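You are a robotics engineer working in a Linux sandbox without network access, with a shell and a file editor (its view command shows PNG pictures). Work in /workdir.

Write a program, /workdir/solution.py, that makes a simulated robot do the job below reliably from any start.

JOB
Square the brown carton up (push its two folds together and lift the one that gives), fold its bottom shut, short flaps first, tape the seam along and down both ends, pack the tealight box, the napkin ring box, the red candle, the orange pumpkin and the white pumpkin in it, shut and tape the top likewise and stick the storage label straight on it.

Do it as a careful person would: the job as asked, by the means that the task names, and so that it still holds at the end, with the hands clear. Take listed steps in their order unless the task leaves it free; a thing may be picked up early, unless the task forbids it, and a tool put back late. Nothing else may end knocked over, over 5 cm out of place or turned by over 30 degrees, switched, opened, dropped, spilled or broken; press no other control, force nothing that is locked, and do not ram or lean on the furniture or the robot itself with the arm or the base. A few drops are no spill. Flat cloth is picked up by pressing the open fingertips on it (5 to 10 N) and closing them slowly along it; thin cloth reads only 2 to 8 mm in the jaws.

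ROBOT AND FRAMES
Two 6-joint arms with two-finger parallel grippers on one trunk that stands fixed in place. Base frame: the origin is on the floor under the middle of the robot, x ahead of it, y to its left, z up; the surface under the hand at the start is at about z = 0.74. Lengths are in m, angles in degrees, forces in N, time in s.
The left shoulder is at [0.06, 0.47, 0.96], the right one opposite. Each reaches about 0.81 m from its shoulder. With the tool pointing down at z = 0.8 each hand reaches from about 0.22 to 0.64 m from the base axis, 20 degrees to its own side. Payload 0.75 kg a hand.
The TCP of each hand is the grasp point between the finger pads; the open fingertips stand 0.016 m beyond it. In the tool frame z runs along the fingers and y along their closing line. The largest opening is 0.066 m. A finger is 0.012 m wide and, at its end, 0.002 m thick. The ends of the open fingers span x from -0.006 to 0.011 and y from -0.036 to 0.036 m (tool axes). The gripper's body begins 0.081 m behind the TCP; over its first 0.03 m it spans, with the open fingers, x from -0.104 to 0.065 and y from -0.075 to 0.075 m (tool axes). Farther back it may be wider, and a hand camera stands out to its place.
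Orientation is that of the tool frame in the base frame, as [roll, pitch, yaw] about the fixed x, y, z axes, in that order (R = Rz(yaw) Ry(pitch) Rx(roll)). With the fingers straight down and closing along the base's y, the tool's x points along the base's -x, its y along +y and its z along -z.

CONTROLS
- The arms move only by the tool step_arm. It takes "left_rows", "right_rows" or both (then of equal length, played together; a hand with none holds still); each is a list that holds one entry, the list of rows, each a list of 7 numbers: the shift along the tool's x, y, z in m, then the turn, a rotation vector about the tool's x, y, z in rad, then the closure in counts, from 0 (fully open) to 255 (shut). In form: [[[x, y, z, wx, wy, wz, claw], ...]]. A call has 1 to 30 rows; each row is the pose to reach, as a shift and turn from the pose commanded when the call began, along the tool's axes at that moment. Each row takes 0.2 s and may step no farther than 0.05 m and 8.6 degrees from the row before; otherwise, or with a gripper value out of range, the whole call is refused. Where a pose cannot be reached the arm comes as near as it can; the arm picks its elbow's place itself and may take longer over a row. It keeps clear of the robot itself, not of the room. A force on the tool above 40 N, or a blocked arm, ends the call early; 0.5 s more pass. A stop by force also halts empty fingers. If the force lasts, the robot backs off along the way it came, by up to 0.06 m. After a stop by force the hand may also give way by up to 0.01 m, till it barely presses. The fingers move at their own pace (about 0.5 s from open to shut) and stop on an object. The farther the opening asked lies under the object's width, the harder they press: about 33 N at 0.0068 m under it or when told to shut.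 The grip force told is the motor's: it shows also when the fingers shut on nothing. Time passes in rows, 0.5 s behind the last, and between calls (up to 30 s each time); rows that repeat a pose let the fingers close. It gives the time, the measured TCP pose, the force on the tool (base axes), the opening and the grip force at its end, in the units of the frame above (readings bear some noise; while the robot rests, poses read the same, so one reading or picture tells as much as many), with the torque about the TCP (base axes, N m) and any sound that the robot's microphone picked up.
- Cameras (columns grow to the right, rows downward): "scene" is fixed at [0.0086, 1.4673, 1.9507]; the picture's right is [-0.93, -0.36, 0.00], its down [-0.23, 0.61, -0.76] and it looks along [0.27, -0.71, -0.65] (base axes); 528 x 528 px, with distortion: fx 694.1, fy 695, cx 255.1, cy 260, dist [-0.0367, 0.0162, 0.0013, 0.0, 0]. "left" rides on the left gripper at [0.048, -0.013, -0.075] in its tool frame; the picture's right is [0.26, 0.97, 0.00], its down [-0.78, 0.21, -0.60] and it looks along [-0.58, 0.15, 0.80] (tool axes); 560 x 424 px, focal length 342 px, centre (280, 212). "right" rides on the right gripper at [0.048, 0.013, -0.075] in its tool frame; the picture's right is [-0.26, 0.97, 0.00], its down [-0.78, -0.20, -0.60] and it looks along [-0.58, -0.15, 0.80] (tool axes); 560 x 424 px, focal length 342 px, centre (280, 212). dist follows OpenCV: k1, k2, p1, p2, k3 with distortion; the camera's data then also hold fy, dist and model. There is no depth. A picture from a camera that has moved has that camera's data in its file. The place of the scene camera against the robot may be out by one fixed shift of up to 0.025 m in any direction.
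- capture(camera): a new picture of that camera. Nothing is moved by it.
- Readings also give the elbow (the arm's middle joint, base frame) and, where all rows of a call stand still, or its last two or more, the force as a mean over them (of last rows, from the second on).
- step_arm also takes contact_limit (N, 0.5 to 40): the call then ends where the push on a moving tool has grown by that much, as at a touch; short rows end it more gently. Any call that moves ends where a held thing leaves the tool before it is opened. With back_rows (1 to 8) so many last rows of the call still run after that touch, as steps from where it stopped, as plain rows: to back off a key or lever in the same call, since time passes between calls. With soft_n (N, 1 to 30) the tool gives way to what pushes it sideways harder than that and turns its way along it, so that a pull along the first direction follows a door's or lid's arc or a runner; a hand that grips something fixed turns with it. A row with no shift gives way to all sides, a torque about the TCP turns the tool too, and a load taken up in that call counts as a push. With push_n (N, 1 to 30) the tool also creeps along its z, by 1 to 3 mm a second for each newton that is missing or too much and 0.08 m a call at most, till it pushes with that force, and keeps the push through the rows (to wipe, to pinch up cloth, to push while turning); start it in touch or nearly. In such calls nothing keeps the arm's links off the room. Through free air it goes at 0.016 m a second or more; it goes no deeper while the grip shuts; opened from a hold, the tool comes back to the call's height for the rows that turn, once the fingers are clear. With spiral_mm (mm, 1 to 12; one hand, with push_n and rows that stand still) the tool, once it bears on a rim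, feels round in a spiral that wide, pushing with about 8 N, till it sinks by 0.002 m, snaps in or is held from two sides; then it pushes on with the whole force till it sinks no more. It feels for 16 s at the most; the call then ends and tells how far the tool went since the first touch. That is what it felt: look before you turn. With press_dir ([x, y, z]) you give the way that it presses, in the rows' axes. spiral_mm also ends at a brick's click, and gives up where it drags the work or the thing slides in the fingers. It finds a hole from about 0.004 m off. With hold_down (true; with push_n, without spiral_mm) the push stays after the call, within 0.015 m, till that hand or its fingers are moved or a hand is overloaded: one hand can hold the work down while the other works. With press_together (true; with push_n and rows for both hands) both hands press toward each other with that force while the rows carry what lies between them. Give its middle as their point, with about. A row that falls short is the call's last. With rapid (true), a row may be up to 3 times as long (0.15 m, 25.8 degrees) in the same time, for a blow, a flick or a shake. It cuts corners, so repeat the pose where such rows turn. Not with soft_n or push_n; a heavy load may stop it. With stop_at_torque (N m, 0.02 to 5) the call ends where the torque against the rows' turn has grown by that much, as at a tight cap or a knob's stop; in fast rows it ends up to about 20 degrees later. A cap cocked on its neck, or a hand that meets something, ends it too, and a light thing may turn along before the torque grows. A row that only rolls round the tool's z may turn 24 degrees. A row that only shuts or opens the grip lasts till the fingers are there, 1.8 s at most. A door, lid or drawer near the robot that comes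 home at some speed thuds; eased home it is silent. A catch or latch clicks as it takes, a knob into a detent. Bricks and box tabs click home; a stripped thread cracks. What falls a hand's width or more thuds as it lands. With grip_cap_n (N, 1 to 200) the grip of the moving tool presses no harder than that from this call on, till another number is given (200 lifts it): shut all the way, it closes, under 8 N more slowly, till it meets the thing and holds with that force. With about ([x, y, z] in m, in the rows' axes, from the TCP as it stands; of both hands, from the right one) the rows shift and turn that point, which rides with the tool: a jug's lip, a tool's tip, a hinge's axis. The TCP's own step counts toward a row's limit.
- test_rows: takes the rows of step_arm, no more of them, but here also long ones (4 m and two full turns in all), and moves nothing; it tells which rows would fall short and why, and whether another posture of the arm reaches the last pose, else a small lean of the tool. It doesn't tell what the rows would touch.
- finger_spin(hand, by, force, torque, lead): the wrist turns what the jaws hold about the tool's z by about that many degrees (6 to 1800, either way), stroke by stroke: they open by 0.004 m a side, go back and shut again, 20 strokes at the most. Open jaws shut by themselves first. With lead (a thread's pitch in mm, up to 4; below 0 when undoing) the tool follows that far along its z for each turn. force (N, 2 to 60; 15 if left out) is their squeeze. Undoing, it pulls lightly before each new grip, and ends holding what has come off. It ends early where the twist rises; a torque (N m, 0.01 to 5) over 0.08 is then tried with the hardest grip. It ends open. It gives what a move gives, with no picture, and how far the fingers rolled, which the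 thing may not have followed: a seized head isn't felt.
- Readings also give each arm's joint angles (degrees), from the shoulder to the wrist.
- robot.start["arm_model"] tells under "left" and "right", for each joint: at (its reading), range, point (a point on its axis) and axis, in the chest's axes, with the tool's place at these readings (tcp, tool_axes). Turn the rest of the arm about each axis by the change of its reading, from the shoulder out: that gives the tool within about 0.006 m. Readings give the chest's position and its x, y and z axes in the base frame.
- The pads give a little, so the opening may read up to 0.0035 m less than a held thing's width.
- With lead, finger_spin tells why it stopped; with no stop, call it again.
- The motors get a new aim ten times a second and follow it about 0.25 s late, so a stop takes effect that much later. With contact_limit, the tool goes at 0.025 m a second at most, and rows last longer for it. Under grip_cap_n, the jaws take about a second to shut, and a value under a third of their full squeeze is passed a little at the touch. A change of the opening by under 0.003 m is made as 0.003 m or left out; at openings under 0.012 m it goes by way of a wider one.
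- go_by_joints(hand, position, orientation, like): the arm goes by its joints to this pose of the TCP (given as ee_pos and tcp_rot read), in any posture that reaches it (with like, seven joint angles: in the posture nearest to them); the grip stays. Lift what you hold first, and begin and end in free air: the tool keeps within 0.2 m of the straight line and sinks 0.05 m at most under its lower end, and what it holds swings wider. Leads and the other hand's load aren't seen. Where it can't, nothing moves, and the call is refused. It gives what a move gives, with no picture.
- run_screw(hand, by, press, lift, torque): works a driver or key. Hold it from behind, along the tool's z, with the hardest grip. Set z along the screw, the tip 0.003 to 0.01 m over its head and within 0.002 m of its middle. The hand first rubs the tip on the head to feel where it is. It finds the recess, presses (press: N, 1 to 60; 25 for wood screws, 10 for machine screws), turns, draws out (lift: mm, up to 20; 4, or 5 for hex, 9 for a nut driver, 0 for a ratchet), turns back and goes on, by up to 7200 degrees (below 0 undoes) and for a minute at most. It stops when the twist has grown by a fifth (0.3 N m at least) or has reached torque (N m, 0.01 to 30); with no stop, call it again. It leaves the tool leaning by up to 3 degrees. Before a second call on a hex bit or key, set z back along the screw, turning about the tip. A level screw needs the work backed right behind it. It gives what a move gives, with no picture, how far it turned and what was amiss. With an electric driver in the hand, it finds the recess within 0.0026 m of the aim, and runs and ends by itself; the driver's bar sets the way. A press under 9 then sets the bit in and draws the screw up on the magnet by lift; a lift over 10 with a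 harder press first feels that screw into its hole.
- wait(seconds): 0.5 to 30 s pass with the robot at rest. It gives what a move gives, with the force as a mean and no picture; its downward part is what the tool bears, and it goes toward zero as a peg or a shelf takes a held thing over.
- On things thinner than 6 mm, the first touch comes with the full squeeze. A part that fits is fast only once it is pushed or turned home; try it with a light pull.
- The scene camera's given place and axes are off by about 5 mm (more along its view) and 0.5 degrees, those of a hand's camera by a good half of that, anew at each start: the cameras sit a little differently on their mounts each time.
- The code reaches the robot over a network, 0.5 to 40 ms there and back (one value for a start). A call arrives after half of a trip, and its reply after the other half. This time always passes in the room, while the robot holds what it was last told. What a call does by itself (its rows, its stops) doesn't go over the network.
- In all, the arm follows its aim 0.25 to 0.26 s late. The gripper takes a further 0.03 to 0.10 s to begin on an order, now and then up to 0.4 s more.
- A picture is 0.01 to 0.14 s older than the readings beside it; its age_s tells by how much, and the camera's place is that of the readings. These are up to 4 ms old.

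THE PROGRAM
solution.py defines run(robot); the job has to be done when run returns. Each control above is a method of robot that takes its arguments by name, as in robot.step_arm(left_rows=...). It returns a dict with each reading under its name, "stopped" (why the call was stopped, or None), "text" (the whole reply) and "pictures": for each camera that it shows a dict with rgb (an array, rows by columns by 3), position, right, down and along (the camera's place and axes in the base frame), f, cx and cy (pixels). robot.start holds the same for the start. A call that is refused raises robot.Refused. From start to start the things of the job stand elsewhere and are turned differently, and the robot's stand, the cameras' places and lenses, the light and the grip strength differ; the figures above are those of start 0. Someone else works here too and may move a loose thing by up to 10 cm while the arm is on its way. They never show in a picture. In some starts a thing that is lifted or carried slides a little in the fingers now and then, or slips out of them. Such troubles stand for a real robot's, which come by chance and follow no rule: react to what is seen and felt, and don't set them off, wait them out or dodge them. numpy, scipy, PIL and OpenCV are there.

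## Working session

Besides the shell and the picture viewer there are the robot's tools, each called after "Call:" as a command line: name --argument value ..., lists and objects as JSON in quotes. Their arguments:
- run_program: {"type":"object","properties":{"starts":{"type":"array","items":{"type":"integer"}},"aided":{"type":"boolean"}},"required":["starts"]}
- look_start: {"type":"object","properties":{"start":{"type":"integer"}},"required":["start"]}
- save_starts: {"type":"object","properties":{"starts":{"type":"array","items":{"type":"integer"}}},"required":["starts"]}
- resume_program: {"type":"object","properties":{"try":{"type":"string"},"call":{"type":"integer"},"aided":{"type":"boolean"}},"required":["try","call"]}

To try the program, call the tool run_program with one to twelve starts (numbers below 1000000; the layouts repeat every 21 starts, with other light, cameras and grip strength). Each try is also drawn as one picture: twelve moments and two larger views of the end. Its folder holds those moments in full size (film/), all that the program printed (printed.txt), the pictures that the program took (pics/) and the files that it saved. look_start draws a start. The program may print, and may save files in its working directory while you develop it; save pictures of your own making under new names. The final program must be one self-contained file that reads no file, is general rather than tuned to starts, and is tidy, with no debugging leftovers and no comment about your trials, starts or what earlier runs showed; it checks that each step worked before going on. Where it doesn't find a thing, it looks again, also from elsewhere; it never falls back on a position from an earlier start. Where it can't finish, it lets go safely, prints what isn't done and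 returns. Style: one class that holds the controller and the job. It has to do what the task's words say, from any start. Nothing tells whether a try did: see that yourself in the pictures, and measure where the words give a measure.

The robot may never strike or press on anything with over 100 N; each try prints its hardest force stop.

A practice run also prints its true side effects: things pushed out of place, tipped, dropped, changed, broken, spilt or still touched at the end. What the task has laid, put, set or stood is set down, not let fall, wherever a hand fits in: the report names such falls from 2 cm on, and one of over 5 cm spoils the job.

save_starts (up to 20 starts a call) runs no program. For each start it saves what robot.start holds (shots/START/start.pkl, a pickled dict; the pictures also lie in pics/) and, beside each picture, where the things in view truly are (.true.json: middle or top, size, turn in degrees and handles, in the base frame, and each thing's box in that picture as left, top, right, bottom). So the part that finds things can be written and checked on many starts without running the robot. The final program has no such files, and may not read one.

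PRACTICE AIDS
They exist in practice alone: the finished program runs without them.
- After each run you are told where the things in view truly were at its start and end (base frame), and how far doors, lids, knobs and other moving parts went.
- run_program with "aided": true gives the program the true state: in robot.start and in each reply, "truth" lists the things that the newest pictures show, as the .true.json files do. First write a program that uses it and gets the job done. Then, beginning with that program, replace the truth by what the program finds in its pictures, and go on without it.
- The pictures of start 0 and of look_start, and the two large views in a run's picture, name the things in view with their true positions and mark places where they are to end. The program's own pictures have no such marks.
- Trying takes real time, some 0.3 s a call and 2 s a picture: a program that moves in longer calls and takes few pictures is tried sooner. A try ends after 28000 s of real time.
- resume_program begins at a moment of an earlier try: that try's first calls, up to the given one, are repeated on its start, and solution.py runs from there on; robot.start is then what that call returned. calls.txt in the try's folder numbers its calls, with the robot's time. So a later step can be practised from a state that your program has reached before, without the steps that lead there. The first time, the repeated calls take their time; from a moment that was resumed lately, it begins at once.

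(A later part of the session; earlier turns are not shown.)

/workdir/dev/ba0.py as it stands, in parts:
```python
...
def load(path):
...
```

Call:
run_program --starts '[62,63,64,65,66,67,68,69,70,71]'

```text
start 62: the program ran to its end; ended at 1380 s after 817 calls; force stops 0; side effects: none; picture: runs/113_start62/film.png
truly, at the start (base frame, m): brown carton middle [0.45, 0.135, 0.742], turned -90.0 degrees; tealight box middle [0.621, 0.337, 0.758], turned -147.0 degrees; brown carton inside top [0.4, 0.135, 0.828], turned -90.0 degrees; napkin ring box middle [0.518, 0.45, 0.76], turned 21.0 degrees; red candle middle [0.526, 0.321, 0.761], turned 33.0 degrees; orange pumpkin middle [0.339, 0.296, 0.762], turned 121.0 degrees; white pumpkin middle [0.316, 0.523, 0.762], turned -29.0 degrees; storage label middle [0.675, -0.29, 0.815], turned -90.0 degrees; brown carton back bottom flap middle [0.351, -0.035, 0.752], turned to 0.0 degrees (shut 90.0, open 0.0); brown carton back wall middle [0.45, -0.035, 0.752], turned to 178.0 degrees (shut 90.0, open 0.0); brown carton front bottom flap middle [0.351, 0.135, 0.742], turned to 0.0 degrees (shut 90.0, open 0.0); brown carton left bottom flap middle [0.355, 0.17, 0.749], turned to 0.0 degrees (shut 90.0, open 0.0); brown carton back top flap middle [0.549, -0.035, 0.752], turned to 0.0 degrees (shut 90.0, open 0.0); brown carton left wall middle [0.45, 0.17, 0.749], turned to 2.0 degrees (shut 90.0, open 0.0); brown carton front top flap middle [0.549, 0.135, 0.742], turned to 0.0 degrees (shut 90.0, open 0.0); brown carton left top flap middle [0.545, 0.17, 0.749], turned to 0.0 degrees (shut 90.0, open 0.0)
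truly, at the end (base frame, m): brown carton middle [0.451, 0.023, 0.797], turned -52.0 degrees; storage label middle [0.417, -0.005, 0.855], turned 38.0 degrees; red tape gun middle [0.423, -0.308, 0.769], turned 11.0 degrees; brown carton right top flap middle [0.431, -0.094, 0.849], turned to 90.0 degrees (shut 90.0, open 0.0); brown carton right wall middle [0.458, -0.128, 0.797], turned to 88.6 degrees (shut 90.0, open 0.0); brown carton back top flap middle [0.35, -0.06, 0.853], turned to 90.2 degrees (shut 90.0, open 0.0); brown carton back wall middle [0.316, -0.086, 0.797], turned to 91.4 degrees (shut 90.0, open 0.0)
truly, parts that move: brown carton back bottom flap turns from 90 (shut) to 0 (open) degrees: 0 at the start, -0.7 to 90.3 on the way, 90 at the end; brown carton back wall turns from 90 (shut) to 0 (open) degrees: 178 at the start, 47.3 to 178 on the way, 91.4 at the end; brown carton front bottom flap turns from 90 (shut) to 0 (open) degrees: 0 at the start, 0 to 90.3 on the way, 90 at the end; brown carton left bottom flap turns from 90 (shut) to 0 (open) degrees: 0 at the start, 0 to 126.8 on the way, 89.7 at the end; brown carton back top flap turns from 90 (shut) to 0 (open) degrees: 0 at the start, -2.4 to 90.3 on the way, 90.2 at the end; brown carton left wall turns from 90 (shut) to 0 (open) degrees: 2 at the start, 2 to 132.7 on the way, 88.6 at the end; brown carton front top flap turns from 90 (shut) to 0 (open) degrees: 0 at the start, 0 to 90.3 on the way, 90.3 at the end; brown carton left top flap turns from 90 (shut) to 0 (open) degrees: 0 at the start, 0 to 133.5 on the way, 90 at the end
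The carton is packed, taped and labelled.

start 63: the program ran to its end; ended at 1356 s after 779 calls; force stops 0; side effects: none; picture: runs/113_start63/film.png
truly, at the start (base frame, m): brown carton middle [0.428, 0.234, 0.742], turned -93.0 degrees; tealight box middle [0.667, 0.209, 0.758], turned 122.0 degrees; brown carton inside top [0.378, 0.236, 0.828], turned -93.0 degrees; napkin ring box middle [0.525, 0.462, 0.76], turned 131.0 degrees; red candle middle [0.642, 0.418, 0.761], turned 70.0 degrees; orange pumpkin middle [0.35, 0.408, 0.762], turned -89.0 degrees; white pumpkin middle [0.342, 0.518, 0.762], turned -148.0 degrees; storage label middle [0.709, -0.255, 0.815], turned -104.0 degrees; brown carton back bottom flap middle [0.321, 0.069, 0.752], turned to 0.0 degrees (shut 90.0, open 0.0); brown carton back wall middle [0.42, 0.064, 0.752], turned to 178.0 degrees (shut 90.0, open 0.0); brown carton front bottom flap middle [0.329, 0.239, 0.742], turned to 0.0 degrees (shut 90.0, open 0.0); brown carton back top flap middle [0.519, 0.06, 0.752], turned to 0.0 degrees (shut 90.0, open 0.0); brown carton left bottom flap middle [0.335, 0.273, 0.749], turned to 0.0 degrees (shut 90.0, open 0.0); brown carton left wall middle [0.429, 0.269, 0.749], turned to 2.0 degrees (shut 90.0, open 0.0); brown carton front top flap middle [0.526, 0.229, 0.742], turned to 0.0 degrees (shut 90.0, open 0.0); red tape gun middle [0.484, -0.243, 0.769], turned 11.0 degrees
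truly, at the end (base frame, m): brown carton middle [0.444, 0.027, 0.797], turned -52.0 degrees; storage label middle [0.411, -0.002, 0.855], turned 37.0 degrees; red tape gun middle [0.49, -0.25, 0.769], turned 11.0 degrees; brown carton right top flap middle [0.424, -0.092, 0.849], turned to 90.0 degrees (shut 90.0, open 0.0); brown carton right wall middle [0.451, -0.125, 0.797], turned to 87.8 degrees (shut 90.0, open 0.0); brown carton back top flap middle [0.344, -0.058, 0.853], turned to 90.2 degrees (shut 90.0, open 0.0); brown carton back wall middle [0.31, -0.084, 0.797], turned to 92.2 degrees (shut 90.0, open 0.0); brown carton left top flap middle [0.33, 0.035, 0.849], turned to 90.0 degrees (shut 90.0, open 0.0); brown carton left wall middle [0.303, 0.068, 0.797], turned to 87.8 degrees (shut 90.0, open 0.0)
truly, parts that move: brown carton back bottom flap turns from 90 (shut) to 0 (open) degrees: 0 at the start, -0.1 to 90.3 on the way, 90 at the end; brown carton back wall turns from 90 (shut) to 0 (open) degrees: 178 at the start, 46.5 to 178 on the way, 92.2 at the end; brown carton front bottom flap turns from 90 (shut) to 0 (open) degrees: 0 at the start, 0 to 90.3 on the way, 90 at the end; brown carton back top flap turns from 90 (shut) to 0 (open) degrees: 0 at the start, -2.5 to 90.3 on the way, 90.2 at the end; brown carton left bottom flap turns from 90 (shut) to 0 (open) degrees: 0 at the start, 0 to 129.2 on the way, 89.7 at the end; brown carton left wall turns from 90 (shut) to 0 (open) degrees: 2 at the start, 2 to 133.5 on the way, 87.8 at the end; brown carton front top flap turns from 90 (shut) to 0 (open) degrees: 0 at the start, -0.2 to 90.3 on the way, 90.3 at the end; brown carton left top flap turns from 90 (shut) to 0 (open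) degrees: 0 at the start, 0 to 130.2 on the way, 90 at the end
The carton is packed, taped and labelled.

start 64: the program ran to its end; ended at 1286 s after 777 calls; force stops 0; side effects: none; picture: runs/113_start64/film.png
truly, at the start (base frame, m): brown carton middle [0.45, 0.085, 0.742], turned -90.0 degrees; tealight box middle [0.555, 0.48, 0.758], turned -160.0 degrees; brown carton inside top [0.4, 0.085, 0.828], turned -90.0 degrees; napkin ring box middle [0.46, 0.36, 0.76], turned 80.0 degrees; red candle middle [0.641, 0.157, 0.761], turned 159.0 degrees; orange pumpkin middle [0.371, 0.466, 0.762], turned -78.0 degrees; white pumpkin middle [0.514, 0.253, 0.762], turned 175.0 degrees; storage label middle [0.675, -0.34, 0.815], turned -90.0 degrees; brown carton back bottom flap middle [0.351, -0.085, 0.752], turned to 0.0 degrees (shut 90.0, open 0.0); brown carton right bottom flap middle [0.355, -0.12, 0.745], turned to -0.0 degrees (shut 90.0, open 0.0); brown carton back wall middle [0.45, -0.085, 0.752], turned to 178.0 degrees (shut 90.0, open 0.0); brown carton front bottom flap middle [0.351, 0.085, 0.742], turned to 0.0 degrees (shut 90.0, open 0.0); brown carton left bottom flap middle [0.355, 0.12, 0.749], turned to 0.0 degrees (shut 90.0, open 0.0); brown carton right wall middle [0.45, -0.12, 0.745], turned to 2.0 degrees (shut 90.0, open 0.0); brown carton left wall middle [0.45, 0.12, 0.749], turned to 2.0 degrees (shut 90.0, open 0.0); brown carton back top flap middle [0.549, -0.085, 0.752], turned to 0.0 degrees (shut 90.0, open 0.0)
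truly, at the end (base frame, m): brown carton middle [0.447, 0.022, 0.797], turned -52.0 degrees; storage label middle [0.412, -0.005, 0.855], turned 38.0 degrees; red tape gun middle [0.423, -0.357, 0.769], turned 9.0 degrees; brown carton right top flap middle [0.428, -0.095, 0.849], turned to 90.0 degrees (shut 90.0, open 0.0); brown carton right wall middle [0.455, -0.128, 0.797], turned to 89.3 degrees (shut 90.0, open 0.0); brown carton back top flap middle [0.346, -0.061, 0.853], turned to 90.2 degrees (shut 90.0, open 0.0); brown carton back wall middle [0.312, -0.087, 0.797], turned to 90.7 degrees (shut 90.0, open 0.0); brown carton left top flap middle [0.331, 0.029, 0.849], turned to 90.0 degrees (shut 90.0, open 0.0); brown carton left wall middle [0.303, 0.063, 0.797], turned to 89.3 degrees (shut 90.0, open 0.0)
truly, parts that move: brown carton back bottom flap turns from 90 (shut) to 0 (open) degrees: 0 at the start, -0.1 to 90.3 on the way, 90 at the end; brown carton right bottom flap turns from 90 (shut) to 0 (open) degrees: -0 at the start, -0 to 125.5 on the way, 89.7 at the end; brown carton back wall turns from 90 (shut) to 0 (open) degrees: 178 at the start, 45 to 178 on the way, 90.7 at the end; brown carton front bottom flap turns from 90 (shut) to 0 (open) degrees: 0 at the start, 0 to 90.3 on the way, 90 at the end; brown carton left bottom flap turns from 90 (shut) to 0 (open) degrees: 0 at the start, 0 to 126.2 on the way, 89.7 at the end; brown carton right wall turns from 90 (shut) to 0 (open) degrees: 2 at the start, 2 to 135 on the way, 89.3 at the end; brown carton left wall turns from 90 (shut) to 0 (open) degrees: 2 at the start, 2 to 135 on the way, 89.3 at the end; brown carton back top flap turns from 90 (shut) to 0 (open) degrees: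 0 at the start, -2.5 to 90.3 on the way, 90.2 at the end
The carton is packed, taped and labelled.

start 65: the program ran to its end; ended at 1428 s after 865 calls; force stops 1, the hardest at 40 N; side effects: none; picture: runs/113_start65/film.png
truly, at the start (base frame, m): brown carton middle [0.5, -0.015, 0.742], turned -90.0 degrees; tealight box middle [0.458, 0.287, 0.758], turned 24.0 degrees; brown carton inside top [0.45, -0.015, 0.828], turned -90.0 degrees; napkin ring box middle [0.707, 0.177, 0.76], turned -99.0 degrees; red candle middle [0.455, 0.159, 0.761], turned -153.0 degrees; orange pumpkin middle [0.454, 0.38, 0.762], turned 103.0 degrees; white pumpkin middle [0.367, 0.191, 0.762], turned 41.0 degrees; storage label middle [0.725, -0.44, 0.815], turned -90.0 degrees; brown carton back bottom flap middle [0.401, -0.185, 0.752], turned to 0.0 degrees (shut 90.0, open 0.0); brown carton front bottom flap middle [0.401, -0.015, 0.742], turned to 0.0 degrees (shut 90.0, open 0.0); brown carton right bottom flap middle [0.405, -0.22, 0.745], turned to -0.0 degrees (shut 90.0, open 0.0); brown carton left bottom flap middle [0.405, 0.02, 0.749], turned to 0.0 degrees (shut 90.0, open 0.0); brown carton back wall middle [0.5, -0.185, 0.752], turned to 178.0 degrees (shut 90.0, open 0.0); brown carton right wall middle [0.5, -0.22, 0.745], turned to 2.0 degrees (shut 90.0, open 0.0); brown carton left wall middle [0.5, 0.02, 0.749], turned to 2.0 degrees (shut 90.0, open 0.0); brown carton back top flap middle [0.599, -0.185, 0.752], turned to 0.0 degrees (shut 90.0, open 0.0)
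truly, at the end (base frame, m): brown carton middle [0.466, 0.02, 0.797], turned -54.0 degrees; storage label middle [0.359, -0.057, 0.855], turned 36.0 degrees; red tape gun middle [0.478, -0.457, 0.769], turned 11.0 degrees; brown carton right top flap middle [0.442, -0.095, 0.849], turned to 90.0 degrees (shut 90.0, open 0.0); brown carton right wall middle [0.468, -0.13, 0.797], turned to 89.6 degrees (shut 90.0, open 0.0); brown carton back top flap middle [0.361, -0.057, 0.853], turned to 90.2 degrees (shut 90.0, open 0.0); brown carton back wall middle [0.326, -0.083, 0.797], turned to 90.4 degrees (shut 90.0, open 0.0); brown carton left wall middle [0.324, 0.067, 0.797], turned to 89.6 degrees (shut 90.0, open 0.0); brown carton left top flap middle [0.35, 0.032, 0.849], turned to 90.0 degrees (shut 90.0, open 0.0)
truly, parts that move: brown carton back bottom flap turns from 90 (shut) to 0 (open) degrees: 0 at the start, -0.1 to 90.3 on the way, 90 at the end; brown carton front bottom flap turns from 90 (shut) to 0 (open) degrees: 0 at the start, 0 to 90.3 on the way, 90 at the end; brown carton right bottom flap turns from 90 (shut) to 0 (open) degrees: -0 at the start, -0 to 128.3 on the way, 89.7 at the end; brown carton left bottom flap turns from 90 (shut) to 0 (open) degrees: 0 at the start, 0 to 134.5 on the way, 89.7 at the end; brown carton back wall turns from 90 (shut) to 0 (open) degrees: 178 at the start, 45 to 178 on the way, 90.4 at the end; brown carton right wall turns from 90 (shut) to 0 (open) degrees: 2 at the start, 2 to 135 on the way, 89.6 at the end; brown carton left wall turns from 90 (shut) to 0 (open) degrees: 2 at the start, 2 to 135 on the way, 89.6 at the end; brown carton back top flap turns from 90 (shut) to 0 (open) degrees: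 0 at the start, -2.5 to 90.3 on the way, 90.2 at the end
Trouble: a move fell short: stopped in row 15 (right hand): the force on the tool passed its limit at 40 N (the readings are from after the stop); the commanded pose is now the measured one.
The carton is packed, taped and labelled.

start 66: the program ran to its end; ended at 1500 s after 884 calls; force stops 0; side effects: none; picture: runs/113_start66/film.png
truly, at the start (base frame, m): brown carton middle [0.466, -0.002, 0.742], turned -89.0 degrees; tealight box middle [0.663, 0.127, 0.758], turned 75.0 degrees; brown carton inside top [0.416, -0.003, 0.828], turned -89.0 degrees; napkin ring box middle [0.313, 0.279, 0.76], turned -95.0 degrees; red candle middle [0.636, 0.271, 0.761], turned -51.0 degrees; orange pumpkin middle [0.439, 0.178, 0.762], turned 4.0 degrees; white pumpkin middle [0.523, 0.253, 0.762], turned 107.0 degrees; storage label middle [0.777, -0.422, 0.815], turned -63.0 degrees; brown carton back bottom flap middle [0.371, -0.173, 0.752], turned to 0.0 degrees (shut 90.0, open 0.0); brown carton right bottom flap middle [0.375, -0.208, 0.745], turned to -0.0 degrees (shut 90.0, open 0.0); brown carton front bottom flap middle [0.367, -0.004, 0.742], turned to 0.0 degrees (shut 90.0, open 0.0); brown carton back wall middle [0.47, -0.171, 0.752], turned to 178.0 degrees (shut 90.0, open 0.0); brown carton left bottom flap middle [0.37, 0.032, 0.749], turned to 0.0 degrees (shut 90.0, open 0.0); brown carton right wall middle [0.47, -0.207, 0.745], turned to 2.0 degrees (shut 90.0, open 0.0); brown carton left wall middle [0.465, 0.034, 0.749], turned to 2.0 degrees (shut 90.0, open 0.0); brown carton back top flap middle [0.568, -0.169, 0.752], turned to 0.0 degrees (shut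 90.0, open 0.0)
truly, at the end (base frame, m): brown carton middle [0.451, 0.018, 0.797], turned -52.0 degrees; storage label middle [0.417, -0.013, 0.855], turned 40.0 degrees; red tape gun middle [0.431, -0.398, 0.769], turned 4.0 degrees; brown carton right top flap middle [0.432, -0.099, 0.849], turned to 90.0 degrees (shut 90.0, open 0.0); brown carton right wall middle [0.459, -0.132, 0.797], turned to 88.8 degrees (shut 90.0, open 0.0); brown carton back top flap middle [0.351, -0.065, 0.853], turned to 90.2 degrees (shut 90.0, open 0.0); brown carton back wall middle [0.317, -0.092, 0.797], turned to 91.2 degrees (shut 90.0, open 0.0)
truly, parts that move: brown carton back bottom flap turns from 90 (shut) to 0 (open) degrees: 0 at the start, -0.6 to 90.3 on the way, 90 at the end; brown carton right bottom flap turns from 90 (shut) to 0 (open) degrees: -0 at the start, -0 to 129.9 on the way, 89.7 at the end; brown carton front bottom flap turns from 90 (shut) to 0 (open) degrees: 0 at the start, 0 to 90.3 on the way, 90 at the end; brown carton back wall turns from 90 (shut) to 0 (open) degrees: 178 at the start, 45 to 178 on the way, 91.2 at the end; brown carton left bottom flap turns from 90 (shut) to 0 (open) degrees: 0 at the start, 0 to 131.9 on the way, 89.7 at the end; brown carton right wall turns from 90 (shut) to 0 (open) degrees: 2 at the start, 2 to 135 on the way, 88.8 at the end; brown carton left wall turns from 90 (shut) to 0 (open) degrees: 2 at the start, 2 to 135 on the way, 88.8 at the end; brown carton back top flap turns from 90 (shut) to 0 (open) degrees: 0 at the start, -2.5 to 90.3 on the way, 90.2 at the end
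Trouble: a move fell short: stopped in row 19 (right hand): the held thing left the tool; the commanded pose is now the measured one.
The carton is packed, taped and labelled.

start 67: the program ran to its end; ended at 1347 s after 787 calls; force stops 0; side effects: none; picture: runs/113_start67/film.png
truly, at the start (base frame, m): brown carton middle [0.326, 0.064, 0.742], turned -86.0 degrees; tealight box middle [0.477, 0.435, 0.758], turned 132.0 degrees; brown carton inside top [0.277, 0.06, 0.828], turned -86.0 degrees; napkin ring box middle [0.307, 0.352, 0.76], turned 16.0 degrees; red candle middle [0.655, 0.123, 0.761], turned 97.0 degrees; orange pumpkin middle [0.438, 0.31, 0.762], turned 76.0 degrees; white pumpkin middle [0.572, 0.2, 0.762], turned 41.0 degrees; storage label middle [0.646, -0.39, 0.815], turned -91.0 degrees; brown carton left wall middle [0.324, 0.099, 0.749], turned to 2.0 degrees (shut 90.0, open 0.0); brown carton back bottom flap middle [0.241, -0.113, 0.752], turned to 0.0 degrees (shut 90.0, open 0.0); brown carton back wall middle [0.34, -0.105, 0.752], turned to 178.0 degrees (shut 90.0, open 0.0); brown carton left top flap middle [0.418, 0.107, 0.749], turned to 0.0 degrees (shut 90.0, open 0.0); brown carton left bottom flap middle [0.229, 0.092, 0.749], turned to 0.0 degrees (shut 90.0, open 0.0); brown carton front bottom flap middle [0.228, 0.057, 0.742], turned to 0.0 degrees (shut 90.0, open 0.0); brown carton front top flap middle [0.425, 0.072, 0.742], turned to 0.0 degrees (shut 90.0, open 0.0); brown carton back top flap middle [0.438, -0.097, 0.752], turned to 0.0 degrees (shut 90.0, open 0.0)
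truly, at the end (base frame, m): brown carton middle [0.436, 0.015, 0.797], turned -53.0 degrees; storage label middle [0.405, -0.012, 0.855], turned 38.0 degrees; red tape gun middle [0.399, -0.346, 0.769], turned 13.0 degrees; brown carton right top flap middle [0.415, -0.102, 0.849], turned to 90.0 degrees (shut 90.0, open 0.0); brown carton right wall middle [0.442, -0.136, 0.797], turned to 88.5 degrees (shut 90.0, open 0.0); brown carton back top flap middle [0.335, -0.067, 0.853], turned to 90.1 degrees (shut 90.0, open 0.0); brown carton back wall middle [0.3, -0.093, 0.797], turned to 91.5 degrees (shut 90.0, open 0.0); label feeder middle [0.672, -0.391, 0.777], turned -91.0 degrees
truly, parts that move: brown carton left wall turns from 90 (shut) to 0 (open) degrees: 2 at the start, 2 to 135 on the way, 88.5 at the end; brown carton back bottom flap turns from 90 (shut) to 0 (open) degrees: 0 at the start, 0 to 90.3 on the way, 90 at the end; brown carton back wall turns from 90 (shut) to 0 (open) degrees: 178 at the start, 45 to 178 on the way, 91.5 at the end; brown carton left top flap turns from 90 (shut) to 0 (open) degrees: 0 at the start, 0 to 127.1 on the way, 90 at the end; brown carton left bottom flap turns from 90 (shut) to 0 (open) degrees: 0 at the start, 0 to 125.6 on the way, 89.7 at the end; brown carton front bottom flap turns from 90 (shut) to 0 (open) degrees: 0 at the start, 0 to 90.3 on the way, 90 at the end; brown carton front top flap turns from 90 (shut) to 0 (open) degrees: 0 at the start, 0 to 90.3 on the way, 90.3 at the end; brown carton back top flap turns from 90 (shut) to 0 (open) degrees: 0 at the start, -2.5 to 90.3 on the way, 90.1 at the end
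Trouble: a move fell short: stopped in row 9 (right hand): the held thing left the tool; the commanded pose is now the measured one.
The carton is packed, taped and labelled.

start 68: the program ran to its end; ended at 1343 s after 803 calls; force stops 0; side effects: none; picture: runs/113_start68/film.png
truly, at the start (base frame, m): brown carton middle [0.45, -0.015, 0.742], turned -90.0 degrees; tealight box middle [0.5, 0.196, 0.758], turned 86.0 degrees; brown carton inside top [0.4, -0.015, 0.828], turned -90.0 degrees; napkin ring box middle [0.525, 0.389, 0.76], turned -142.0 degrees; red candle middle [0.638, 0.074, 0.761], turned 149.0 degrees; orange pumpkin middle [0.412, 0.186, 0.762], turned -51.0 degrees; white pumpkin middle [0.377, 0.388, 0.762], turned 151.0 degrees; storage label middle [0.675, -0.44, 0.815], turned -90.0 degrees; brown carton front bottom flap middle [0.351, -0.015, 0.742], turned to 0.0 degrees (shut 90.0, open 0.0); brown carton left bottom flap middle [0.355, 0.02, 0.749], turned to 0.0 degrees (shut 90.0, open 0.0); brown carton back bottom flap middle [0.351, -0.185, 0.752], turned to 0.0 degrees (shut 90.0, open 0.0); brown carton left wall middle [0.45, 0.02, 0.749], turned to 2.0 degrees (shut 90.0, open 0.0); brown carton back wall middle [0.45, -0.185, 0.752], turned to 178.0 degrees (shut 90.0, open 0.0); brown carton right bottom flap middle [0.355, -0.22, 0.745], turned to -0.0 degrees (shut 90.0, open 0.0); brown carton right wall middle [0.45, -0.22, 0.745], turned to 2.0 degrees (shut 90.0, open 0.0); brown carton front top flap middle [0.549, -0.015, 0.742], turned to 0.0 degrees (shut 90.0, open 0.0)
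truly, at the end (base frame, m): brown carton middle [0.447, 0.019, 0.797], turned -53.0 degrees; storage label middle [0.412, -0.007, 0.855], turned 37.0 degrees; red tape gun middle [0.425, -0.458, 0.769], turned 9.0 degrees; brown carton right top flap middle [0.425, -0.099, 0.849], turned to 90.0 degrees (shut 90.0, open 0.0); brown carton right wall middle [0.452, -0.133, 0.797], turned to 87.7 degrees (shut 90.0, open 0.0); brown carton back top flap middle [0.347, -0.064, 0.853], turned to 90.1 degrees (shut 90.0, open 0.0); brown carton back wall middle [0.312, -0.089, 0.797], turned to 92.3 degrees (shut 90.0, open 0.0); brown carton left top flap middle [0.334, 0.029, 0.849], turned to 90.0 degrees (shut 90.0, open 0.0)
truly, parts that move: brown carton front bottom flap turns from 90 (shut) to 0 (open) degrees: 0 at the start, 0 to 90.3 on the way, 90 at the end; brown carton left bottom flap turns from 90 (shut) to 0 (open) degrees: 0 at the start, 0 to 126.9 on the way, 89.7 at the end; brown carton back bottom flap turns from 90 (shut) to 0 (open) degrees: 0 at the start, -0.2 to 90.3 on the way, 90 at the end; brown carton left wall turns from 90 (shut) to 0 (open) degrees: 2 at the start, 2 to 133.9 on the way, 87.7 at the end; brown carton back wall turns from 90 (shut) to 0 (open) degrees: 178 at the start, 46.1 to 178 on the way, 92.3 at the end; brown carton right bottom flap turns from 90 (shut) to 0 (open) degrees: -0 at the start, -0 to 127.8 on the way, 89.7 at the end; brown carton right wall turns from 90 (shut) to 0 (open) degrees: 2 at the start, 2 to 133.9 on the way, 87.7 at the end; brown carton front top flap turns from 90 (shut) to 0 (open) degrees: 0 at the start, -0.2 to 90.3 on the way, 90.3 at the end
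The carton is packed, taped and labelled.

start 69: the program ran to its end; ended at 1616 s after 952 calls; force stops 0; side effects: none; picture: runs/113_start69/film.png
truly, at the start (base frame, m): brown carton middle [0.419, 0.028, 0.742], turned -88.0 degrees; tealight box middle [0.494, 0.504, 0.758], turned -179.0 degrees; brown carton inside top [0.369, 0.026, 0.828], turned -88.0 degrees; napkin ring box middle [0.692, 0.147, 0.76], turned -78.0 degrees; red candle middle [0.472, 0.336, 0.761], turned -9.0 degrees; orange pumpkin middle [0.325, 0.465, 0.762], turned -76.0 degrees; white pumpkin middle [0.338, 0.261, 0.762], turned 51.0 degrees; storage label middle [0.675, -0.34, 0.815], turned -90.0 degrees; brown carton back bottom flap middle [0.326, -0.146, 0.752], turned to 0.0 degrees (shut 90.0, open 0.0); brown carton front bottom flap middle [0.32, 0.024, 0.742], turned to 0.0 degrees (shut 90.0, open 0.0); brown carton left bottom flap middle [0.322, 0.059, 0.749], turned to 0.0 degrees (shut 90.0, open 0.0); brown carton back wall middle [0.425, -0.142, 0.752], turned to 178.0 degrees (shut 90.0, open 0.0); brown carton left wall middle [0.417, 0.063, 0.749], turned to 2.0 degrees (shut 90.0, open 0.0); brown carton back top flap middle [0.524, -0.138, 0.752], turned to 0.0 degrees (shut 90.0, open 0.0); brown carton front top flap middle [0.517, 0.032, 0.742], turned to 0.0 degrees (shut 90.0, open 0.0); brown carton left top flap middle [0.512, 0.067, 0.749], turned to 0.0 degrees (shut 90.0, open 0.0)
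truly, at the end (base frame, m): brown carton middle [0.445, 0.023, 0.797], turned -53.0 degrees; storage label middle [0.413, -0.007, 0.855], turned 36.0 degrees; red tape gun middle [0.423, -0.359, 0.769], turned 9.0 degrees; brown carton right top flap middle [0.423, -0.096, 0.849], turned to 90.0 degrees (shut 90.0, open 0.0); brown carton right wall middle [0.45, -0.129, 0.797], turned to 87.8 degrees (shut 90.0, open 0.0); brown carton back top flap middle [0.344, -0.06, 0.853], turned to 90.2 degrees (shut 90.0, open 0.0); brown carton back wall middle [0.31, -0.086, 0.797], turned to 92.2 degrees (shut 90.0, open 0.0); brown carton left top flap middle [0.332, 0.033, 0.849], turned to 90.0 degrees (shut 90.0, open 0.0); brown carton left wall middle [0.305, 0.066, 0.797], turned to 87.8 degrees (shut 90.0, open 0.0)
truly, parts that move: brown carton back bottom flap turns from 90 (shut) to 0 (open) degrees: 0 at the start, -2.1 to 90.3 on the way, 90 at the end; brown carton front bottom flap turns from 90 (shut) to 0 (open) degrees: 0 at the start, -1.7 to 90.3 on the way, 90 at the end; brown carton left bottom flap turns from 90 (shut) to 0 (open) degrees: 0 at the start, 0 to 127 on the way, 89.7 at the end; brown carton back wall turns from 90 (shut) to 0 (open) degrees: 178 at the start, 47 to 178 on the way, 92.2 at the end; brown carton left wall turns from 90 (shut) to 0 (open) degrees: 2 at the start, 2 to 133 on the way, 87.8 at the end; brown carton back top flap turns from 90 (shut) to 0 (open) degrees: 0 at the start, -2.5 to 90.3 on the way, 90.2 at the end; brown carton front top flap turns from 90 (shut) to 0 (open) degrees: 0 at the start, -0.2 to 90.3 on the way, 90.3 at the end; brown carton left top flap turns from 90 (shut) to 0 (open)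 degrees: 0 at the start, 0 to 130.3 on the way, 90 at the end
Trouble: a move fell short: stopped in row 9 (right hand): the held thing left the tool; the commanded pose is now the measured one.
Trouble: the tape does not cover the seam and both ends.
The carton is packed, taped and labelled.

start 70: the program ran to its end; ended at 1334 s after 817 calls; force stops 0; side effects: none; picture: runs/113_start70/film.png
truly, at the start (base frame, m): brown carton middle [0.5, -0.038, 0.742], turned -82.0 degrees; tealight box middle [0.554, 0.301, 0.758], turned -136.0 degrees; brown carton inside top [0.451, -0.045, 0.828], turned -82.0 degrees; napkin ring box middle [0.495, 0.424, 0.76], turned 149.0 degrees; red candle middle [0.499, 0.146, 0.761], turned 87.0 degrees; orange pumpkin middle [0.358, 0.21, 0.762], turned -171.0 degrees; white pumpkin middle [0.374, 0.292, 0.762], turned -177.0 degrees; storage label middle [0.689, -0.444, 0.815], turned -126.0 degrees; brown carton front bottom flap middle [0.402, -0.053, 0.742], turned to 0.0 degrees (shut 90.0, open 0.0); brown carton left bottom flap middle [0.401, -0.017, 0.749], turned to 0.0 degrees (shut 90.0, open 0.0); brown carton back bottom flap middle [0.427, -0.221, 0.752], turned to 0.0 degrees (shut 90.0, open 0.0); brown carton left wall middle [0.495, -0.003, 0.749], turned to 2.0 degrees (shut 90.0, open 0.0); brown carton back wall middle [0.525, -0.206, 0.752], turned to 178.0 degrees (shut 90.0, open 0.0); brown carton left top flap middle [0.589, 0.01, 0.749], turned to 0.0 degrees (shut 90.0, open 0.0); brown carton front top flap middle [0.598, -0.024, 0.742], turned to 0.0 degrees (shut 90.0, open 0.0); brown carton back top flap middle [0.623, -0.192, 0.752], turned to 0.0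 degrees (shut 90.0, open 0.0)
truly, at the end (base frame, m): brown carton middle [0.451, 0.018, 0.797], turned -54.0 degrees; storage label middle [0.417, -0.007, 0.855], turned 37.0 degrees; red tape gun middle [0.429, -0.454, 0.769], turned 6.0 degrees; brown carton right top flap middle [0.428, -0.098, 0.849], turned to 90.0 degrees (shut 90.0, open 0.0); brown carton right wall middle [0.454, -0.132, 0.797], turned to 89.1 degrees (shut 90.0, open 0.0); brown carton back top flap middle [0.347, -0.061, 0.853], turned to 90.2 degrees (shut 90.0, open 0.0); brown carton back wall middle [0.313, -0.087, 0.797], turned to 90.9 degrees (shut 90.0, open 0.0); brown carton left top flap middle [0.335, 0.029, 0.849], turned to 90.0 degrees (shut 90.0, open 0.0); brown carton left wall middle [0.309, 0.064, 0.797], turned to 89.1 degrees (shut 90.0, open 0.0)
truly, parts that move: brown carton front bottom flap turns from 90 (shut) to 0 (open) degrees: 0 at the start, 0 to 90.3 on the way, 90 at the end; brown carton left bottom flap turns from 90 (shut) to 0 (open) degrees: 0 at the start, 0 to 132.2 on the way, 89.7 at the end; brown carton back bottom flap turns from 90 (shut) to 0 (open) degrees: 0 at the start, -0.3 to 90.3 on the way, 90 at the end; brown carton left wall turns from 90 (shut) to 0 (open) degrees: 2 at the start, 2 to 135 on the way, 89.1 at the end; brown carton back wall turns from 90 (shut) to 0 (open) degrees: 178 at the start, 45 to 178 on the way, 90.9 at the end; brown carton left top flap turns from 90 (shut) to 0 (open) degrees: 0 at the start, 0 to 126 on the way, 90 at the end; brown carton front top flap turns from 90 (shut) to 0 (open) degrees: 0 at the start, 0 to 90.3 on the way, 90.3 at the end; brown carton back top flap turns from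 90 (shut) to 0 (open) degrees: 0 at the start, -2.5 to 90.3 on the way, 90.2 at the end
The carton is packed, taped and labelled.

start 71: the program ran to its end; ended at 1694 s after 954 calls; force stops 0; side effects: none; picture: runs/113_start71/film.png
truly, at the start (base frame, m): brown carton middle [0.499, -0.054, 0.742], turned -92.0 degrees; tealight box middle [0.321, 0.159, 0.758], turned -178.0 degrees; brown carton inside top [0.449, -0.052, 0.828], turned -92.0 degrees; napkin ring box middle [0.411, 0.26, 0.76], turned -88.0 degrees; red candle middle [0.46, 0.365, 0.761], turned -110.0 degrees; orange pumpkin middle [0.515, 0.259, 0.762], turned 2.0 degrees; white pumpkin middle [0.437, 0.158, 0.762], turned -142.0 degrees; storage label middle [0.682, -0.48, 0.815], turned -76.0 degrees; brown carton front bottom flap middle [0.4, -0.05, 0.742], turned to 0.0 degrees (shut 90.0, open 0.0); brown carton back bottom flap middle [0.394, -0.22, 0.752], turned to 0.0 degrees (shut 90.0, open 0.0); brown carton left bottom flap middle [0.405, -0.015, 0.749], turned to 0.0 degrees (shut 90.0, open 0.0); brown carton right bottom flap middle [0.397, -0.255, 0.745], turned to -0.0 degrees (shut 90.0, open 0.0); brown carton back wall middle [0.493, -0.224, 0.752], turned to 178.0 degrees (shut 90.0, open 0.0); brown carton left wall middle [0.5, -0.019, 0.749], turned to 2.0 degrees (shut 90.0, open 0.0); brown carton right wall middle [0.491, -0.259, 0.745], turned to 2.0 degrees (shut 90.0, open 0.0); brown carton front top flap middle [0.597, -0.057, 0.742], turned to 0.0 degrees (shut 90.0, open 0.0)
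truly, at the end (base frame, m): brown carton middle [0.436, -0.002, 0.797], turned -55.0 degrees; storage label middle [0.398, -0.028, 0.855], turned 35.0 degrees; red tape gun middle [0.417, -0.427, 0.769], turned 22.0 degrees; brown carton right top flap middle [0.41, -0.116, 0.849], turned to 90.0 degrees (shut 90.0, open 0.0); brown carton right wall middle [0.435, -0.152, 0.797], turned to 89.8 degrees (shut 90.0, open 0.0); brown carton back top flap middle [0.33, -0.077, 0.853], turned to 90.1 degrees (shut 90.0, open 0.0); brown carton back wall middle [0.294, -0.102, 0.797], turned to 90.2 degrees (shut 90.0, open 0.0); brown carton front top flap middle [0.401, -0.026, 0.853], turned to 90.3 degrees (shut 90.0, open 0.0)
truly, parts that move: brown carton front bottom flap turns from 90 (shut) to 0 (open) degrees: 0 at the start, 0 to 90.3 on the way, 90 at the end; brown carton back bottom flap turns from 90 (shut) to 0 (open) degrees: 0 at the start, 0 to 90.3 on the way, 90 at the end; brown carton left bottom flap turns from 90 (shut) to 0 (open) degrees: 0 at the start, 0 to 128.5 on the way, 89.7 at the end; brown carton right bottom flap turns from 90 (shut) to 0 (open) degrees: -0 at the start, -0 to 125 on the way, 89.7 at the end; brown carton back wall turns from 90 (shut) to 0 (open) degrees: 178 at the start, 45 to 178 on the way, 90.2 at the end; brown carton left wall turns from 90 (shut) to 0 (open) degrees: 2 at the start, 2 to 135 on the way, 89.8 at the end; brown carton right wall turns from 90 (shut) to 0 (open) degrees: 2 at the start, 2 to 135 on the way, 89.8 at the end; brown carton front top flap turns from 90 (shut) to 0 (open) degrees: 0 at the start, 0 to 90.3 on the way, 90.3 at the end
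Trouble: a move fell short: stopped in row 29 (right hand): the held thing left the tool; the commanded pose is now the measured one.
The carton is packed, taped and labelled.
```

```bash
cd /workdir; ls runs/113_start65 runs/113_start65/film; ls runs/113_start65/pics | wc -l; ls runs/113_start65/pics | tail -8; head -5 runs/113_start65/calls.txt | cut -c1-200; grep -n -i "stop" runs/113_start6[5679]/calls.txt runs/113_start71/calls.txt | cut -c1-250
```

```text
runs/113_start65:
calls.txt
film
film.png
pics
printed.txt
solution.py

runs/113_start65/film:
00_0s.png
01_69s.png
02_106s.png
03_156s.png
04_226s.png
05_328s.png
06_466s.png
07_648s.png
08_886s.png
09_1041s.png
10_1229s.png
11_1428s.png
240
888_left.json
888_left.png
893_left.json
893_left.png
904_left.json
904_left.png
919_left.json
919_left.png
1 1.0 s go_by_joints
2 2.4 s go_by_joints
3 3.1 s step_arm
4 4.2 s wait
5 4.2 s capture
```

```bash
cd /workdir; ls runs/113_start65/pics/*.png | sed -E 's/.*\///; s/.png//; s/_left/l/; s/_right/r/' | tr '\n' ' '; cat runs/113_start65/pics/919_left.json | head -c 600; echo; sed -n '/def look/,/return/p' src/20_calib.py src/30_see.py
```

```text
000l 000r 000_scene 005l 006r 010l 011r 014l 015r 019l 020r 024l 025r 028l 029r 033l 034r 037l 038r 042l 043r 047l 050r 057l 058r 072l 076r 083l 084r 133l 136r 139l 143r 147l 148r 162l 165r 171l 172r 189l 192r 194r 238l 241r 244r 250r 263l 266l 269l 273l 278l 380r 383l 386r 389l 393r 396l 399r 402l 405r 413l 414r 426l 430r 436l 453l 456r 460l 462l 468r 487l 491l 493l 508l 513l 521r 539l 543l 548l 557r 573l 577l 581l 588r 601l 605l 610l 616r 629l 632l 635r 639l 640r 656l 659r 661r 699l 702r 705r 708r 721l 724l 727l 730l 735l 836l 839l 851r 854l 857r 860l 863r 866l 869l 872r 874r 888l 893l 904l 919l {"position": [0.3211, 0.0165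, 1.0945], "right": [-0.4782, 0.8011, -0.3599], "down": [0.8606, 0.5093, -0.0098], "along": [0.1754, -0.3143, -0.933], "f": 341.8, "cx": 280.0, "cy": 212.0, "age_s": 0.04}
    def look(self, hand):
        """A picture from a hand's camera, with the camera's true pose."""
        shot = self.robot.capture(camera=hand)["pictures"][hand]
        arm = self.arms[hand]
        told = pose(shot["position"], aim(shot["along"], shot["down"])) @ inverse(camera_mount(hand))
        q = nearest_posture(hand, told, arm.read)[0]
        view = SimpleNamespace(hand=hand, q=q if np.abs(q - arm.read).max() < 0.03 else arm.read,
                               rgb=np.asarray(shot["rgb"], np.uint8), f=shot["f"], tints=None,
                               centre=np.array([shot["cx"], shot["cy"]]) - 0.5)
        view.frame = self.tool_at(hand, view.q) @ arm.mount
        view.clear = self.past_arms(view, self.tool_at(hand, view.q), arm.width, self.arm_solids(OTHER[hand])[:9])
        return view
```

```bash
cd /workdir/dev; cat > ver.py <<'EOF'
"""ver.py out.jpg RUN_startK... : bottom tape (l,r), packed (l), top tape (l,r), label"""
import sys,glob,json,os,cv2,numpy as np
rows=[]
for run in sys.argv[2:]:
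    P=[]
    for f in glob.glob(f'/workdir/runs/{run}/pics/*.json'):
        n,h=os.path.basename(f)[:-5].split('_')[:2]
        if h in('left','right'): P.append((int(n),h,json.load(open(f))['position'][2],f[:-4]+'png'))
    P.sort(); pairs=[k for k in range(len(P)-1) if P[k][1]=='left' and P[k+1][1]=='right' and P[k+1][0]-P[k][0]<6]
    inr=lambda k,a,b: all(a<P[j][2]<b for j in (k,k+1))
    bot=[k for k in pairs if k-2 in pairs and P[k][0]>280 and inr(k,1.03,1.15) and max(P[k-2][2],P[k-1][2])>1.155]
    top=[k for k in pairs if k-2 in pairs and inr(k,.95,1.06)]
    later=[k for k in pairs if P[k][0]>P[bot[-1]][0]+150]
    pick=[bot[-1],bot[-1]+1,later[0],top[-1],top[-1]+1,len(P)-1]
    ims=[cv2.resize(cv2.imread(P[k][3]),(300,227),interpolation=cv2.INTER_AREA) for k in pick]
    for im,k in zip(ims,pick):
        im[:]=np.clip(im*(110/max(60,im[...,2].mean())),0,255); cv2.putText(im,f'{run[-2:]}:{P[k][0]}',(2,14),0,.5,(0,255,255),1)
    rows.append(np.hstack(ims))
cv2.imwrite(sys.argv[1],np.vstack(rows))
EOF
python3 ver.py /tmp/v1.jpg 113_start6{2,3,4,5,6}; python3 ver.py /tmp/v2.jpg 113_start{67,68,69,70,71}
```

```text
(no output)
```

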